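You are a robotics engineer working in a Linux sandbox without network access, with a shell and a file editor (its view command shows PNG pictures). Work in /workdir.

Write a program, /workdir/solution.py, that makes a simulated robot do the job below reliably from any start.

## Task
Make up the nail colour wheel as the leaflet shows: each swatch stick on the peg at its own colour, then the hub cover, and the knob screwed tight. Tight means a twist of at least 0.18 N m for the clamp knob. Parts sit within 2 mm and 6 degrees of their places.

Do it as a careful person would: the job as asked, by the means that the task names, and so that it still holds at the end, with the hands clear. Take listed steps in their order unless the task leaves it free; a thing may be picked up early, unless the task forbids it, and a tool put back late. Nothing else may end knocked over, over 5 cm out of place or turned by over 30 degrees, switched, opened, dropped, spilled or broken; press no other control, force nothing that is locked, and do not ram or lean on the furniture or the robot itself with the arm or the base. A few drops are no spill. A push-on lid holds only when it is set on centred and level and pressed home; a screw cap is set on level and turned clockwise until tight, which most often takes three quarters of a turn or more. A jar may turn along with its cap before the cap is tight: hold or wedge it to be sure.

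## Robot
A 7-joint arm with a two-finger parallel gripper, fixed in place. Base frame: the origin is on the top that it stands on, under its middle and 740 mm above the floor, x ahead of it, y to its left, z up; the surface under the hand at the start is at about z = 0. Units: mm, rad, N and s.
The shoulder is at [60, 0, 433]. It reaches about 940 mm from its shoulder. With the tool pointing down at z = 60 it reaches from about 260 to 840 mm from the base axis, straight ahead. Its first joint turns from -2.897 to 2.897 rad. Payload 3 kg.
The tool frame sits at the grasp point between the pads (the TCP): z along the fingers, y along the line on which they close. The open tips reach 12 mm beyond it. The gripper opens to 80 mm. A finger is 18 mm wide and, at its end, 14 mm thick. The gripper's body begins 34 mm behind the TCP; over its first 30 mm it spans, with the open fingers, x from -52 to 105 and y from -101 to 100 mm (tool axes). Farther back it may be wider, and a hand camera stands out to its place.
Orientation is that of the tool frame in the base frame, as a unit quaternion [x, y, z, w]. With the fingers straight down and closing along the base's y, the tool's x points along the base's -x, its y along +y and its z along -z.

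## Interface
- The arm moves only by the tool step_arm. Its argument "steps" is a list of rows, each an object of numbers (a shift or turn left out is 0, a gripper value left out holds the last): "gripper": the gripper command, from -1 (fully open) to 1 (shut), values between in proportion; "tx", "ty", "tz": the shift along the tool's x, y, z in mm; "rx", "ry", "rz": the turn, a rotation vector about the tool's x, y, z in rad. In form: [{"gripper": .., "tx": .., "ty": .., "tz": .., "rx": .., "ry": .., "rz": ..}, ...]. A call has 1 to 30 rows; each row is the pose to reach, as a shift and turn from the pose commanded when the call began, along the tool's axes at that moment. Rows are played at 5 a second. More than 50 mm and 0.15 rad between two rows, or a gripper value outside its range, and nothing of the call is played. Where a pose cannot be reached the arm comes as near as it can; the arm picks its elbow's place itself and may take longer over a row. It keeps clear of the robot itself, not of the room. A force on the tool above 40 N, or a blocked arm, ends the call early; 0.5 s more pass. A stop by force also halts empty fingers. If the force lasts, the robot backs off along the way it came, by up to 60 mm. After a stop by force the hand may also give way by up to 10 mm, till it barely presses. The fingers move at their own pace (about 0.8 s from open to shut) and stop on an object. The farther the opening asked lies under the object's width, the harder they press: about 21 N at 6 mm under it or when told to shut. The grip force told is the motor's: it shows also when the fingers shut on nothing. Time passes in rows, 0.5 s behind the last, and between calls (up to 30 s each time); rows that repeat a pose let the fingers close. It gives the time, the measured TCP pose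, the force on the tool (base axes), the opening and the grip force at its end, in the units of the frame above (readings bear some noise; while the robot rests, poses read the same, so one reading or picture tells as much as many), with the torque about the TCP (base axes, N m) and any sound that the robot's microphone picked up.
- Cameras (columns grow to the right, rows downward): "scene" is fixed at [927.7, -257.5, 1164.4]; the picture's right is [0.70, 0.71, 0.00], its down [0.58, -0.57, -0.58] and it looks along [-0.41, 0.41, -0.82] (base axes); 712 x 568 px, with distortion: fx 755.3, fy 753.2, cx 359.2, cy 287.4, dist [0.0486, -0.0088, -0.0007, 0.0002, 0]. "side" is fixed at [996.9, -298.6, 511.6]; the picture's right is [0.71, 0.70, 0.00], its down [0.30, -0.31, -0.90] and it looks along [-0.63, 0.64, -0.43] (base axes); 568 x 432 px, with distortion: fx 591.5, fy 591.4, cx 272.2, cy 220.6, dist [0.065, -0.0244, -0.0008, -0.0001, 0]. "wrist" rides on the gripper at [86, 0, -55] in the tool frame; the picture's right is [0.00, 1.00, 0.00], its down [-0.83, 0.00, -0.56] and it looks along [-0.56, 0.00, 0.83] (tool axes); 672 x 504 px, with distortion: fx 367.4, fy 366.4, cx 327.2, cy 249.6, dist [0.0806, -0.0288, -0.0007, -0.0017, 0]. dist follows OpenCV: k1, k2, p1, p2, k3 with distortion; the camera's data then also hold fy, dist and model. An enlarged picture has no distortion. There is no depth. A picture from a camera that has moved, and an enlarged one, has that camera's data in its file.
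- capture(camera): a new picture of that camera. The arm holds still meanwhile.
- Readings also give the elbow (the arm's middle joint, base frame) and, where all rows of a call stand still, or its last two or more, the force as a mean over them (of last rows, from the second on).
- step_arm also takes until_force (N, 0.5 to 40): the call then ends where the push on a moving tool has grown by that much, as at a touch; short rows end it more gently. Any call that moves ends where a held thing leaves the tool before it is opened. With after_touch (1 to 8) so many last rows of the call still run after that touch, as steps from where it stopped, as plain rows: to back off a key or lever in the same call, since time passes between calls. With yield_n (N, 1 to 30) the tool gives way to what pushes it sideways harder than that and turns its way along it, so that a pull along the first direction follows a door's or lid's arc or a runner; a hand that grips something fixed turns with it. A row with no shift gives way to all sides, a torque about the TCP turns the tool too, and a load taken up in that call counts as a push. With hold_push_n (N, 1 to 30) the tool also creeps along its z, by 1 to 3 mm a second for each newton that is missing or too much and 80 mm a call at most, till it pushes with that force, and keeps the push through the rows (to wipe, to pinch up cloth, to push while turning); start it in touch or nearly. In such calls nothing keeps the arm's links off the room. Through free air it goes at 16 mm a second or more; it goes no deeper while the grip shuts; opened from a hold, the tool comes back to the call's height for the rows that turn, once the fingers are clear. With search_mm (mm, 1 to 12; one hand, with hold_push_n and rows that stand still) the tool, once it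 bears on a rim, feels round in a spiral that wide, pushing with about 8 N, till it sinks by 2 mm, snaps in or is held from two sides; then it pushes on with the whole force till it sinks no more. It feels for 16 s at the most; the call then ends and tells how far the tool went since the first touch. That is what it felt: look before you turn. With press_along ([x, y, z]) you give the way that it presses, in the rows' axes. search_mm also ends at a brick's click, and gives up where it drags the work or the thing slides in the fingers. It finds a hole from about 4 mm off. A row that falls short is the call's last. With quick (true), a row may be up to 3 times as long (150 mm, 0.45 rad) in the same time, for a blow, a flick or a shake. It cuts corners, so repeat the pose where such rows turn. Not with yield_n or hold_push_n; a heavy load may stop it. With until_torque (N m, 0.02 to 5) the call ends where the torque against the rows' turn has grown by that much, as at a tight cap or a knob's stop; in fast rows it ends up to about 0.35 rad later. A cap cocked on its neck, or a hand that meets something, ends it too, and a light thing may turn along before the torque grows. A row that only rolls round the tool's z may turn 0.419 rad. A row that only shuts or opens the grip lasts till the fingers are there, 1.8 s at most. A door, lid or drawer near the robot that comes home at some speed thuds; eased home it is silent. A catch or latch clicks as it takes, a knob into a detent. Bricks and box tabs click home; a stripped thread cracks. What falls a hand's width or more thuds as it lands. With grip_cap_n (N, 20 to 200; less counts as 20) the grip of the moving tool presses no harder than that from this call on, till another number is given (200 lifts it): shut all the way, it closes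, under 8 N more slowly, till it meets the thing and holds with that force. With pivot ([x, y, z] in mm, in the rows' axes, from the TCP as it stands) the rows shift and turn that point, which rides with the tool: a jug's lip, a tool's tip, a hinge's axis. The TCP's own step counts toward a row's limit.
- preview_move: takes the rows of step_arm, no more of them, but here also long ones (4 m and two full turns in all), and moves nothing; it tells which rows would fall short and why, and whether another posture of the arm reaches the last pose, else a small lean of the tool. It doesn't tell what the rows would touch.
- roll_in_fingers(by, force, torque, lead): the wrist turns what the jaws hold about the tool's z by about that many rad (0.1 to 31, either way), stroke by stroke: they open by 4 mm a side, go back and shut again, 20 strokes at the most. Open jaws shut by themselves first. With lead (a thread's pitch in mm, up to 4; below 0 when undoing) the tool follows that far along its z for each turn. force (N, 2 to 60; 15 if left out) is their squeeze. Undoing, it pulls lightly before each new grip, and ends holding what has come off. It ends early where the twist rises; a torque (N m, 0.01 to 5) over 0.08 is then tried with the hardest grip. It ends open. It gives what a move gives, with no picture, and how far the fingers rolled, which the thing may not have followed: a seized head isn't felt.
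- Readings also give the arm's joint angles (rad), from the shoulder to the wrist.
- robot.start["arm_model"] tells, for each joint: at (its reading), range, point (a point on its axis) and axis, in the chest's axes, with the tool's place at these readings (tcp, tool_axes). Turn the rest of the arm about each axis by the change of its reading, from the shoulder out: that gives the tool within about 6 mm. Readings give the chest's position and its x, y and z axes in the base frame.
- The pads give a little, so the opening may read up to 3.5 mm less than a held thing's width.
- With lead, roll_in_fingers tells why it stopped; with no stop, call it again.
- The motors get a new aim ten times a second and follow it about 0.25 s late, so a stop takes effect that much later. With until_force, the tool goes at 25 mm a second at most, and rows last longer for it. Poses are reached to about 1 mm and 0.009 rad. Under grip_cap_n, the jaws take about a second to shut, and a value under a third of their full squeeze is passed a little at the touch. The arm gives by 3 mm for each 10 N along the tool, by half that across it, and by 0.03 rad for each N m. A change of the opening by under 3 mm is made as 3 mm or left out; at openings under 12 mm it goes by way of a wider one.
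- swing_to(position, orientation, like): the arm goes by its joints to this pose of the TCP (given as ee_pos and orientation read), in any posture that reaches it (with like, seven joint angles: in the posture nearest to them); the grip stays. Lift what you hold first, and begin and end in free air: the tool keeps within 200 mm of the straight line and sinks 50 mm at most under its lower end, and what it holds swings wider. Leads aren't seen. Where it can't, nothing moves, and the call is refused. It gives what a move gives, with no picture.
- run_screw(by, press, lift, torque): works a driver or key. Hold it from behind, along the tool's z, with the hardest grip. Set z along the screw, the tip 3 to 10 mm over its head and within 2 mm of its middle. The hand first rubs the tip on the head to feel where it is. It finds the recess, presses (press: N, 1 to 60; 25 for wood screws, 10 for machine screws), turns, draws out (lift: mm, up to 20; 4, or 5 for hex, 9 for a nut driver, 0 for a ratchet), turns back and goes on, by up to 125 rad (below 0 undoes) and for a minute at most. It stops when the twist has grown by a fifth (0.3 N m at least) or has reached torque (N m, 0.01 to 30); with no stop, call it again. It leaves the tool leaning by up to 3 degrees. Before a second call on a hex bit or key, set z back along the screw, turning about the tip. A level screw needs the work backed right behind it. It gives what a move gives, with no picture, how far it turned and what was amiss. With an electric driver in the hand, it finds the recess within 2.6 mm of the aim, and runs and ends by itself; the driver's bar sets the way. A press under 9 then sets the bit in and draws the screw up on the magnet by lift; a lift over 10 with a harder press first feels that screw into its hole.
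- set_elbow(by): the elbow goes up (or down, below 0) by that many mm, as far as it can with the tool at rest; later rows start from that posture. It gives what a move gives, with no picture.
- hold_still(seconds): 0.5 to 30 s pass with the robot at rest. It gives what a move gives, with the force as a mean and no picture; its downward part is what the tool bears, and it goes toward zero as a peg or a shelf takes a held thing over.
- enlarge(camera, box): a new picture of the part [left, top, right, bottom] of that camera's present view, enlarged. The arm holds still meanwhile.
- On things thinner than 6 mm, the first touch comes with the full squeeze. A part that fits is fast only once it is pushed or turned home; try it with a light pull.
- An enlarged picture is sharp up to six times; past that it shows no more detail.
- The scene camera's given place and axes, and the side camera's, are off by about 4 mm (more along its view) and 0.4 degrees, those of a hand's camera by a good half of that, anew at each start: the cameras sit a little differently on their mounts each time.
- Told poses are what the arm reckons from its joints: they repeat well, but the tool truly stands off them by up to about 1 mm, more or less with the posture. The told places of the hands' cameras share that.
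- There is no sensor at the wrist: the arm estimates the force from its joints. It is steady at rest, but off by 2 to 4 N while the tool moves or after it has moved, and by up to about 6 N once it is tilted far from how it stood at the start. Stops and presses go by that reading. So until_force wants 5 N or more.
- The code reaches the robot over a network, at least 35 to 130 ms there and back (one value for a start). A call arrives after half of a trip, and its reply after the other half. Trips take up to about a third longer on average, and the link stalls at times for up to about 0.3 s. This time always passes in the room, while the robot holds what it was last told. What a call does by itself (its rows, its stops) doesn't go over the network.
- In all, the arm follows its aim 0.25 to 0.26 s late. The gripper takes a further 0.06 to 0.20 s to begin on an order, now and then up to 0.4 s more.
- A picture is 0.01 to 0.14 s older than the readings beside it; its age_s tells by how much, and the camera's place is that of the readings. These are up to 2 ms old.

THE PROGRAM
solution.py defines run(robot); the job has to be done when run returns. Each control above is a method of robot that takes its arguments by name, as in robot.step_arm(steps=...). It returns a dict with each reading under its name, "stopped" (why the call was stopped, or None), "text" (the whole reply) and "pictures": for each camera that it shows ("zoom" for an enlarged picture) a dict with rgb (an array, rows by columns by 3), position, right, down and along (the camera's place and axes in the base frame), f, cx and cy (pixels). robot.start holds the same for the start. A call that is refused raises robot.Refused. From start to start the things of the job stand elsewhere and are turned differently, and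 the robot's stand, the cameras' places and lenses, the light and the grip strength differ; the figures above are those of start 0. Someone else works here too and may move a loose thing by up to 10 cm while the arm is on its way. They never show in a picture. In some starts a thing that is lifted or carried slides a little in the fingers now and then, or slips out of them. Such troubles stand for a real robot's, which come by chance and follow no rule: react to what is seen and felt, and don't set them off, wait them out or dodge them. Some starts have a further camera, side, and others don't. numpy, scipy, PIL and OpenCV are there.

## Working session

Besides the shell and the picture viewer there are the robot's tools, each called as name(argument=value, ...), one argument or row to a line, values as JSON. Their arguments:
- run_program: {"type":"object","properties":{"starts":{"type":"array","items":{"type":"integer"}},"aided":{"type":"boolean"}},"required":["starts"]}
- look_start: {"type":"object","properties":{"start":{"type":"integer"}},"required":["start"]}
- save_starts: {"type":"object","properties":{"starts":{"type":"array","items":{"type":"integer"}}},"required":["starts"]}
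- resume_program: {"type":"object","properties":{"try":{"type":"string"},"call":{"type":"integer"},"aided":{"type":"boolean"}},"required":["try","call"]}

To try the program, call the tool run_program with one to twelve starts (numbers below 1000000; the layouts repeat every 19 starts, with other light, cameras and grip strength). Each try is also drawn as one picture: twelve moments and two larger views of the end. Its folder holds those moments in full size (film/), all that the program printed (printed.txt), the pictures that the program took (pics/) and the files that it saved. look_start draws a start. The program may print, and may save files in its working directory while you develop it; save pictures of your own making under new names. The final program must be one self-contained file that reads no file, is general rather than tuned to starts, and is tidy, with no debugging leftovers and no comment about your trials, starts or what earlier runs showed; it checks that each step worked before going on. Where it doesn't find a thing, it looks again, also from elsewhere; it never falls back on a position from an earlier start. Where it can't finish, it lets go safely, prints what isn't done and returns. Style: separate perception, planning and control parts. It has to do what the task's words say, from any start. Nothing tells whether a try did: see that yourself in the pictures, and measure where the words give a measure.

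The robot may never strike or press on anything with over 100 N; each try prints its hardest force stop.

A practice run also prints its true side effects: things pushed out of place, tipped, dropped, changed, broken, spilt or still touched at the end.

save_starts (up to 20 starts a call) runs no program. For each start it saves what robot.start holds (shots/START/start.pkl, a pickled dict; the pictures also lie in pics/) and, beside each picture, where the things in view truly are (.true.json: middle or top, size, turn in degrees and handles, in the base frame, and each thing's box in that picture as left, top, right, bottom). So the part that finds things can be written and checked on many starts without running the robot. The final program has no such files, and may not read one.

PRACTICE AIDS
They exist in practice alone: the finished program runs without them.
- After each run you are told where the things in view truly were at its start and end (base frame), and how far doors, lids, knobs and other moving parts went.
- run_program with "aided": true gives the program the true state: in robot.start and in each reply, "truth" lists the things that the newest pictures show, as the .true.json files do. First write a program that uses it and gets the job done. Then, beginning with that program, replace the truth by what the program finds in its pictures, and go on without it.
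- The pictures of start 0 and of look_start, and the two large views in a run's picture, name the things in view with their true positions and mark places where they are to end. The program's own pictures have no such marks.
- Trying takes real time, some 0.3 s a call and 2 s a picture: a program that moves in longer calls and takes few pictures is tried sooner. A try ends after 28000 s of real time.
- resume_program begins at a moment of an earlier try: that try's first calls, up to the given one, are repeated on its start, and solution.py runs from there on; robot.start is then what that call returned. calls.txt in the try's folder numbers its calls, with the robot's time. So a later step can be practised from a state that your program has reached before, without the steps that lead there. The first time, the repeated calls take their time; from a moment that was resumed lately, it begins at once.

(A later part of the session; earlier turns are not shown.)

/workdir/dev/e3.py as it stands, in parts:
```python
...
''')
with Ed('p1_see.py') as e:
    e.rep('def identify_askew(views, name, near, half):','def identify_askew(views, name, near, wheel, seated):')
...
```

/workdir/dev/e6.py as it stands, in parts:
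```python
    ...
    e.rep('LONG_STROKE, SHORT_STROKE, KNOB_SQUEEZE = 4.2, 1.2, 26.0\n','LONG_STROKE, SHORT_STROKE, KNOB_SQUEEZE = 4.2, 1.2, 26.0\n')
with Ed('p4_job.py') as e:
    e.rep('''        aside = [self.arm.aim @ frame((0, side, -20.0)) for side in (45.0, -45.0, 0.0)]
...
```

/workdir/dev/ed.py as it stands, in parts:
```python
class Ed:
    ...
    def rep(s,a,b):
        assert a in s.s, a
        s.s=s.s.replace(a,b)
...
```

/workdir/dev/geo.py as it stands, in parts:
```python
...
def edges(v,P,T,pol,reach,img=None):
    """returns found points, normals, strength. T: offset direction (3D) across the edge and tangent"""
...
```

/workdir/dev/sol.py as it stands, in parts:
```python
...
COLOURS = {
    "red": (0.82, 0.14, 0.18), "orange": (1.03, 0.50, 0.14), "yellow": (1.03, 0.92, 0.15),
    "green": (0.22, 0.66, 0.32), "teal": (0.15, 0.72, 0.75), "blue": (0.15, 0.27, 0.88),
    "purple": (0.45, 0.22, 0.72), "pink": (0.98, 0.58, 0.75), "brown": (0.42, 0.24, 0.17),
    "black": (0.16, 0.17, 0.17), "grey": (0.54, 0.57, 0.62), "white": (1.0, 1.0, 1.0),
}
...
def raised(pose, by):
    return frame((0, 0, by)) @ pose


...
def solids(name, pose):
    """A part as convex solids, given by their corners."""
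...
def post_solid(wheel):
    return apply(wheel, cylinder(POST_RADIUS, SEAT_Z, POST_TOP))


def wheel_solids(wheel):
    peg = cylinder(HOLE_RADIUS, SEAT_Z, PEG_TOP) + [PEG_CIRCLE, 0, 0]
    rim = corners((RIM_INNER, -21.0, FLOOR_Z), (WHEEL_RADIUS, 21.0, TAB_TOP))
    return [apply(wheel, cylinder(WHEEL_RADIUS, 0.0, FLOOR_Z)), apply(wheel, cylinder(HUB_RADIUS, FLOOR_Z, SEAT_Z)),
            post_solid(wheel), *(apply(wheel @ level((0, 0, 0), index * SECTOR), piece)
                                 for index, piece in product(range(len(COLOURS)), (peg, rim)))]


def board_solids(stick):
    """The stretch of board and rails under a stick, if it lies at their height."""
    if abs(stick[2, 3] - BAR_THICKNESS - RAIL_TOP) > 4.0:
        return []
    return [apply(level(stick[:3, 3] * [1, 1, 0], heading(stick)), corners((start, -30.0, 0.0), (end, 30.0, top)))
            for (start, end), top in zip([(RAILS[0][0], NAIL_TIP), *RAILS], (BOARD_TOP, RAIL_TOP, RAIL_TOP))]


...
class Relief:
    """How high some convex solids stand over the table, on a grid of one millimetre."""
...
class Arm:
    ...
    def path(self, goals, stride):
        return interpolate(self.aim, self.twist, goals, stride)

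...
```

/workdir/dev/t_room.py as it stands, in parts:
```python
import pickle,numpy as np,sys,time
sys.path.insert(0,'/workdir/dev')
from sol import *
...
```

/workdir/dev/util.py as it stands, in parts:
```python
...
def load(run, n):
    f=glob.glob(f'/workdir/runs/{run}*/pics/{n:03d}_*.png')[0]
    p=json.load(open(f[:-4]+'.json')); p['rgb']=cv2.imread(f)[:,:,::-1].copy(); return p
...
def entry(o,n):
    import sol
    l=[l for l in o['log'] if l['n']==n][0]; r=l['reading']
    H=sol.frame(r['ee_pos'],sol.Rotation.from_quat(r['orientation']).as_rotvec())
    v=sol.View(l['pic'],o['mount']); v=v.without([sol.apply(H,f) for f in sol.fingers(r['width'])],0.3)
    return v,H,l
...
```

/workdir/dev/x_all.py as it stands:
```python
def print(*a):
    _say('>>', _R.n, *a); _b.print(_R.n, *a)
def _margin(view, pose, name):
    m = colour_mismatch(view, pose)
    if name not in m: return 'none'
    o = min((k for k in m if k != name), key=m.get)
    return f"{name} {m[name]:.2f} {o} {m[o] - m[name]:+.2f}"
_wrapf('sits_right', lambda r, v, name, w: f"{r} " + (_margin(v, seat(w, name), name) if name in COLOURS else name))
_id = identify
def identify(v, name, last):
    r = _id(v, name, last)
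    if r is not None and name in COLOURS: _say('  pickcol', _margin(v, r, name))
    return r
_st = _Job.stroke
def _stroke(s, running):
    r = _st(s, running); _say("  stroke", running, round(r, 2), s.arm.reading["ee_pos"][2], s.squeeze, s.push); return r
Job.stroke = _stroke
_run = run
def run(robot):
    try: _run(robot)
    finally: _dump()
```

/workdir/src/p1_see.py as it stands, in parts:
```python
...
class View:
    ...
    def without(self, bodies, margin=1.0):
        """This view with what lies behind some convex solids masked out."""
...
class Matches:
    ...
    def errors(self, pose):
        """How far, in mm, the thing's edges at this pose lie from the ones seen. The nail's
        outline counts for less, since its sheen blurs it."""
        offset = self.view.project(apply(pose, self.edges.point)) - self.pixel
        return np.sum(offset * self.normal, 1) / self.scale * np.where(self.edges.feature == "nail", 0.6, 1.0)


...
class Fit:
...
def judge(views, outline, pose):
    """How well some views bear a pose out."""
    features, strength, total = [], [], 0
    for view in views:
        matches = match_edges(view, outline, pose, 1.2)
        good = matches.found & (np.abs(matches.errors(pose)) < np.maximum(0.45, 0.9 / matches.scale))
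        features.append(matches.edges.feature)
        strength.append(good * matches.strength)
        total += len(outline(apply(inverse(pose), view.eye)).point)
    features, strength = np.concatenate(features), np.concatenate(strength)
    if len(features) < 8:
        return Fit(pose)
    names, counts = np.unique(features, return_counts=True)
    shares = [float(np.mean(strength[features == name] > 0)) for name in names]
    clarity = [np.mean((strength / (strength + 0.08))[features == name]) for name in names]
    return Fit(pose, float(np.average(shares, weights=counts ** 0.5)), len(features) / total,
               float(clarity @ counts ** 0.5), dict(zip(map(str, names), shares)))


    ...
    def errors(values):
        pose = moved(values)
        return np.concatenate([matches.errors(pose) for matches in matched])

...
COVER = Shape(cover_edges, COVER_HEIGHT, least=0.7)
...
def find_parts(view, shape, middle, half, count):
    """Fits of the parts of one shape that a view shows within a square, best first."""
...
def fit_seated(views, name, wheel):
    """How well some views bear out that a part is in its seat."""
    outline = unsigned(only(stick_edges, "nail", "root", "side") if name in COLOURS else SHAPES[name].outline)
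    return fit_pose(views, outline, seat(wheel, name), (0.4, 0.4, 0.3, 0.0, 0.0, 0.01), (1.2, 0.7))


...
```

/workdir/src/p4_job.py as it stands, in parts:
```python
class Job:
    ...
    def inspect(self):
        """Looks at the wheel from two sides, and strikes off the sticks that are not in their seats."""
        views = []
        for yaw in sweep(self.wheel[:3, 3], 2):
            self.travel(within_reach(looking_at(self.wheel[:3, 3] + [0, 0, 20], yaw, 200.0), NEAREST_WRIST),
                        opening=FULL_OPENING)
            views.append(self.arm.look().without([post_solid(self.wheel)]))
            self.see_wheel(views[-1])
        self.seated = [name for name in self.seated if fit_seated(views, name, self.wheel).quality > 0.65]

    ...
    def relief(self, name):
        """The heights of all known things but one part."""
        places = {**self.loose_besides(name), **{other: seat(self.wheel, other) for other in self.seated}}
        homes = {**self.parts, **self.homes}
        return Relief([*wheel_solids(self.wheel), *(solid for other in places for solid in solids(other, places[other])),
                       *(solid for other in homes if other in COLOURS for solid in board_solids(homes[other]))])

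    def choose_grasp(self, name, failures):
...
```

View /tmp/s.png

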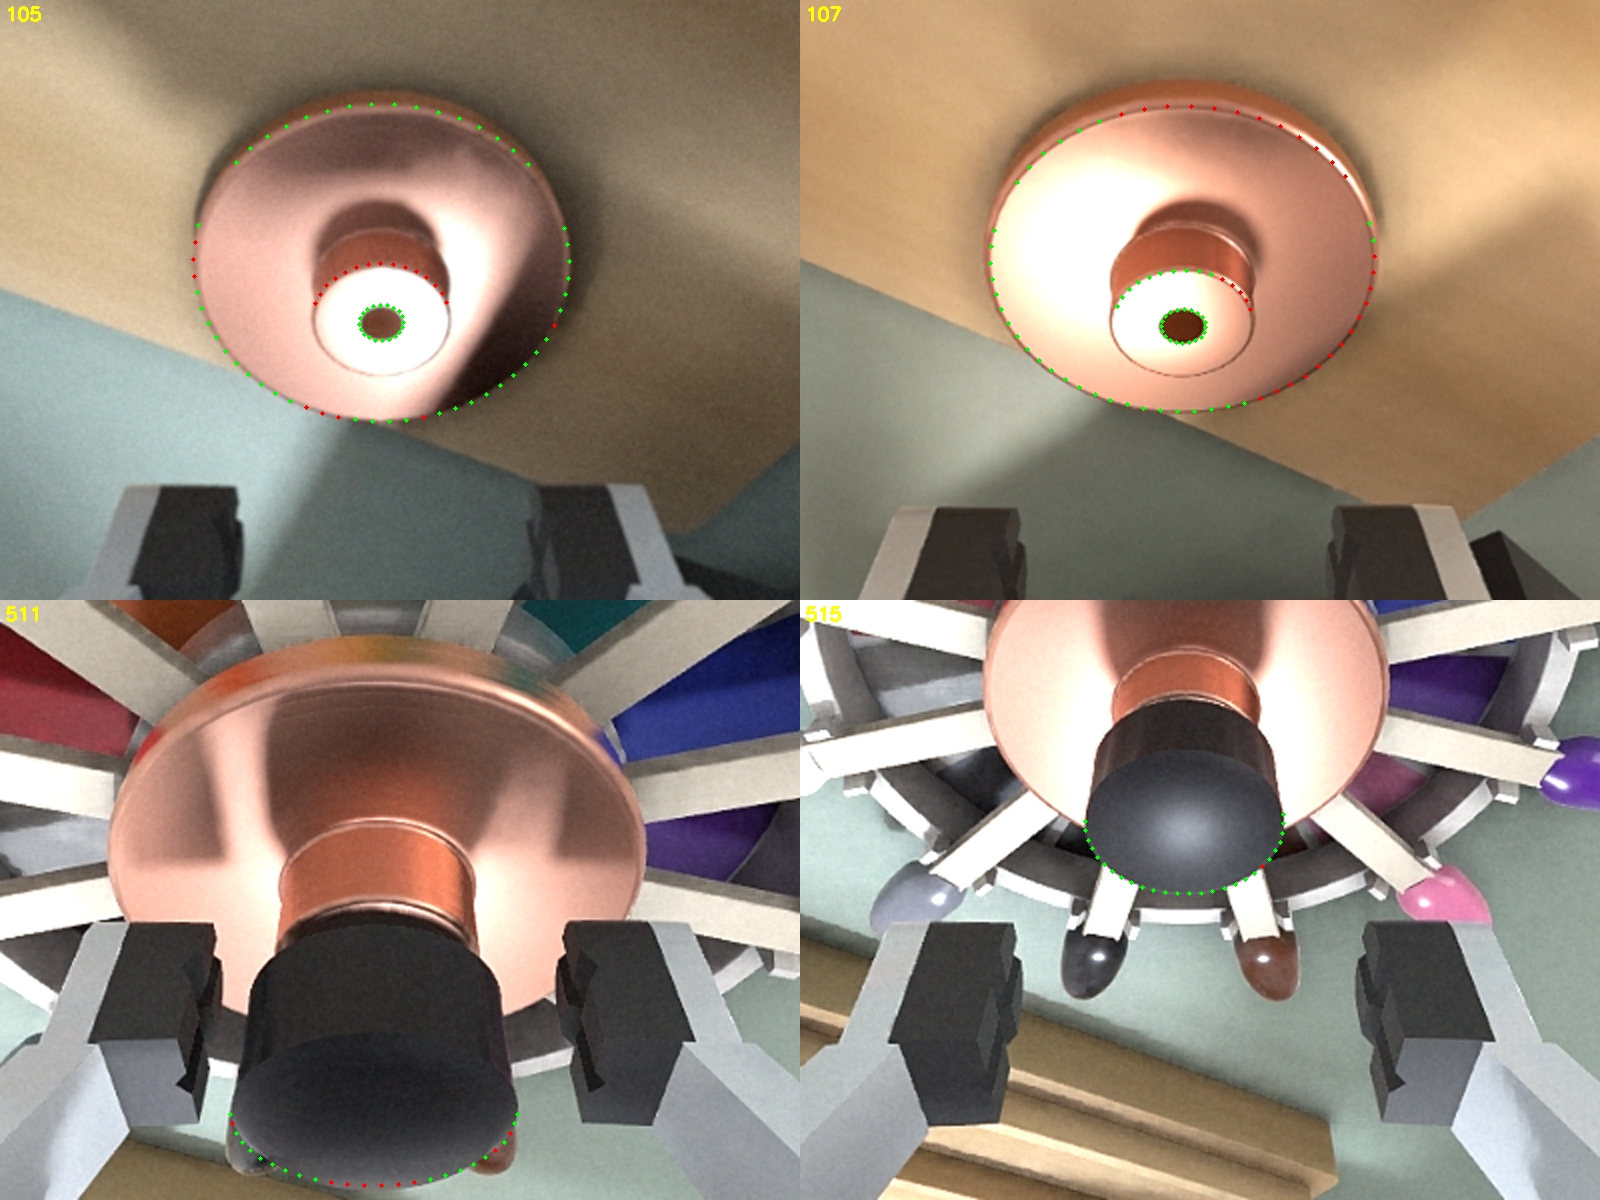

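```bash
cd /workdir && q() { awk '{for(i=1;i<=NF;i++) if($i ~ /^q=/) print substr($i,3)}' | sort -n | head -14 | tr '\n' ' '; echo; }; echo held cover; grep -h "fit_held.*bor:" runs/0{33,35,41,42}_*/log.txt | q; echo seated cover; grep -h "fit_seated cover" runs/0{33,35,41,42}_*/log.txt | q; echo held stick;  grep -h "fit_held.*hol:" runs/0{33,35,41,42}_*/log.txt | q; echo seated stick;  grep -h "fit_seated [a-z]* q.*nai" runs/0{33,35,41,42}_*/log.txt | q; echo empty; grep -h "fit_empty" runs/0{33,35,41,42}_*/log.txt | q; echo; grep -h "identify.* None" runs/0{33,35,41,42}_*/log.txt | awk '{print $2,$3}' | sort | uniq -c; grep -h "knob_gap None" runs/0{33,35,41,42}_*/log.txt | wc -l; grep -h "pickcol" runs/0{33,35,41,42}_*/log.txt | sort -k5 -g | head -5;  grep -h "pickcol" runs/0{33,35,41,42}_*/log.txt | sort -k3 -g | tail -5
```

```text
held cover
0.74 0.76 0.78 0.80 0.80 0.80 0.80 0.81 0.81 0.82 0.82 0.83 0.83 0.83 
seated cover
0.74 0.75 0.77 0.79 0.79 0.81 0.81 0.81 0.82 0.83 0.83 0.83 0.84 0.84 
held stick
0.76 0.77 0.78 0.79 0.79 0.80 0.80 0.80 0.80 0.81 0.81 0.82 0.82 0.83 
seated stick
0.28 0.29 0.35 0.39 0.69 0.69 0.70 0.70 0.72 0.72 0.72 0.74 0.76 0.76 
empty
0.89 0.90 0.90 0.90 0.90 0.90 0.90 0.90 0.90 0.90 0.90 0.90 0.91 0.91 

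      3 identify cover
      5 identify_askew black
      3 identify_askew brown
      1 identify_askew cover
      1 identify_askew grey
      6 identify_askew red
      1 identify_askew white
1
  pickcol grey 0.06 black -0.02
  pickcol grey 0.06 black -0.01
  pickcol green 0.20 black +0.01
  pickcol grey 0.05 black +0.02
  pickcol grey 0.07 black +0.03
  pickcol green 0.14 black +0.15
  pickcol green 0.15 black +0.13
  pickcol green 0.15 black +0.13
  pickcol green 0.16 black +0.10
  pickcol green 0.20 black +0.01
```

```bash
cd /workdir && grep -E -A1 "fit_seated [a-z]* q=0\.([0-6].|7[0-6]) .*nai" runs/0{33,35,41,42}_*/log.txt | grep -E "q=0\.([0-6].|7[0-6]) |sits_right" | cut -c6-120
```

```text
033_start27/log.txt:  357 fit_seated white q=0.72 nai:0.96 roo:0.70 sid:0.54
033_start43/log.txt:  345 fit_seated white q=0.74 nai:1.00 roo:0.30 sid:0.69
035_start27/log.txt:  356 fit_seated white q=0.70 nai:0.93 roo:0.70 sid:0.51
035_start40/log.txt:  356 fit_seated white q=0.72 nai:0.89 roo:0.60 sid:0.62
035_start46/log.txt:  359 fit_seated white q=0.69 nai:0.91 roo:0.70 sid:0.50
035_start48/log.txt:  1024 fit_seated grey q=0.39 nai:0.65 roo:0.00 sid:0.32
035_start48/log.txt-  1024 sits_right False grey 0.14 white -0.06
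035_start48/log.txt:  1041 fit_seated blue q=0.35 nai:0.52 roo:0.10 sid:0.31
035_start48/log.txt:  1041 fit_seated brown q=0.28 nai:0.02 roo:0.70 sid:0.32
035_start48/log.txt:  1041 fit_seated white q=0.29 nai:0.37 roo:0.10 sid:0.29
041_start27/log.txt:  382 fit_seated white q=0.69 nai:0.93 roo:0.60 sid:0.51
041_start65/log.txt:  461 fit_seated white q=0.76 nai:0.96 roo:0.70 sid:0.63
042_start105/log.txt:  373 fit_seated white q=0.72 nai:0.93 roo:0.50 sid:0.63
042_start111/log.txt:  379 fit_seated teal q=0.70 nai:0.85 roo:0.50 sid:0.66
042_start111/log.txt:  379 fit_seated brown q=0.76 nai:0.89 roo:0.50 sid:0.75
```

```bash
cd /workdir && cat > /tmp/e.py <<'E'
import sys; sys.path.insert(0,'/workdir/dev')
from ed import Ed
with Ed('p1_see.py') as e:
    e.rep('''    """How well some views bear a pose out."""''','''    """How well some views bear a pose out. The cover's glossy bevels put its edges a little off."""''')
    e.rep('''        good = matches.found & (np.abs(matches.errors(pose)) < np.maximum(0.45, 0.9 / matches.scale))
''','''        leeway = np.where(np.isin(matches.edges.feature, ("disc", "boss")), 0.75, 0.45)
        good = matches.found & (np.abs(matches.errors(pose)) < np.maximum(leeway, 0.9 / matches.scale))
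''')
with Ed('p4_job.py') as e:
    e.rep('''.quality > 0.65]''','''.quality > 0.57]''')
    e.rep('''        return Relief([*wheel_solids(self.wheel), *(solid for other in places for solid in solids(other, places[other])),
                       *(solid for other in homes if other in COLOURS for solid in board_solids(homes[other]))])''',
'''        return Relief([*wheel_solids(self.wheel),
                       *(solid for other in places for solid in solids(other, places[other])),
                       *(solid for other in homes if other in COLOURS for solid in board_solids(homes[other]))])''')
E
python3 /tmp/e.py; dev/mk.sh dev/x_all.py; cat > /tmp/a.py <<'E'
import sys,glob,re; sys.path.insert(0,'/workdir/dev')
import os; os.environ['OMP_NUM_THREADS']='1'; os.environ['OPENBLAS_NUM_THREADS']='1'
from util import *; import sol; from sol import *
from multiprocessing import Pool
def one(d):
    out=[]
    o=pickle.load(open(d+'/out.pkl','rb')); txt=open(d+'/log.txt').read()
    m=re.search(r'(\d+) identify cover',txt)
    if m:
        v,H,l=entry(o,int(m[1])); fs=find_parts(v,COVER,l['parts']['cover'][:3,3],60.,3)
        out.append(('pick',[round(f.rating,2) for f in fs]))
    m=re.search(r'(\d+) fit_seated cover',txt)
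    if m:
        v,H,l=entry(o,int(m[1])); w=[x for x in o['log'] if x['n']>l['n']][0]['wheel']
        out.append(('seated',[round(fit_seated([v.without([post_solid(w)])],'cover',raised(w,-dz)).quality,2) for dz in (0,2,4,8)]))
    fp=[]
    for m in list(re.finditer(r'(\d+) identify (orange|teal|pink|knob)',txt)):
        v,H,l=entry(o,int(m[1])); fp+=[(m[2],round(f.rating,2)) for f in find_parts(v,COVER,l['parts'][m[2]][:3,3],60.,3)]
    out.append(('false',fp))
    return d[-12:],out
with Pool(2) as p:
    for r in p.map(one,sorted(glob.glob('/workdir/runs/041_*')+glob.glob('/workdir/runs/042_*'))): print(*r)
E
time python3 /tmp/a.py
```

```text
/041_start27 [('pick', [0.93]), ('seated', [0.97, 0.97, 0.46, 0.5]), ('false', [])]
/041_start58 [('pick', [0.95]), ('seated', [0.9, 0.97, 0.39, 0.5]), ('false', [])]
/041_start60 [('pick', [0.86]), ('seated', [0.99, 1.0, 0.58, 0.58]), ('false', [])]
/041_start61 [('pick', [0.96]), ('seated', [0.97, 0.95, 0.49, 0.52]), ('false', [])]
/041_start62 [('pick', [0.99]), ('seated', [0.97, 0.99, 0.6, 0.41]), ('false', [])]
/041_start63 [('pick', [0.93]), ('seated', [1.0, 0.99, 0.44, 0.5]), ('false', [])]
/041_start64 [('pick', [0.97]), ('seated', [0.96, 0.96, 0.37, 0.37]), ('false', [])]
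/041_start65 [('pick', [0.92]), ('seated', [1.0, 0.97, 0.34, 0.44]), ('false', [])]
/041_start66 [('pick', [0.98]), ('seated', [0.99, 0.99, 0.66, 0.35]), ('false', [])]
/041_start67 [('pick', [0.94]), ('seated', [0.99, 0.95, 0.48, 0.41]), ('false', [])]
/041_start68 [('pick', [0.95]), ('seated', [0.95, 0.94, 0.54, 0.41]), ('false', [])]
/041_start71 [('pick', [0.95]), ('seated', [0.91, 0.92, 0.64, 0.46]), ('false', [])]
042_start100 [('pick', [1.0]), ('seated', [0.99, 0.99, 0.56, 0.39]), ('false', [])]
042_start101 [('pick', [0.95]), ('seated', [0.99, 0.96, 0.45, 0.51]), ('false', [])]
042_start102 [('pick', [0.97]), ('seated', [1.0, 1.0, 0.31, 0.53]), ('false', [])]
042_start103 [('pick', [0.88]), ('seated', [0.97, 0.74, 0.52, 0.59]), ('false', [])]
042_start104 [('pick', [0.95]), ('seated', [0.97, 0.94, 0.55, 0.52]), ('false', [])]
042_start105 [('pick', [0.92]), ('seated', [0.97, 0.99, 0.5, 0.5]), ('false', [])]
042_start106 [('pick', [0.98]), ('seated', [1.0, 0.96, 0.62, 0.58]), ('false', [])]
042_start107 [('pick', [0.81]), ('seated', [0.99, 0.97, 0.36, 0.4]), ('false', [])]
042_start108 [('pick', [0.91]), ('seated', [0.99, 0.98, 0.45, 0.41]), ('false', [])]
042_start109 [('pick', [0.92]), ('seated', [0.97, 0.97, 0.57, 0.33]), ('false', [])]
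042_start110 [('pick', [1.0]), ('seated', [0.96, 0.91, 0.63, 0.45]), ('false', [])]
042_start111 [('pick', [0.91]), ('seated', [0.86, 0.96, 0.61, 0.34]), ('false', [])]
real	0m10.784s
user	0m17.577s
sys	0m2.683s
```

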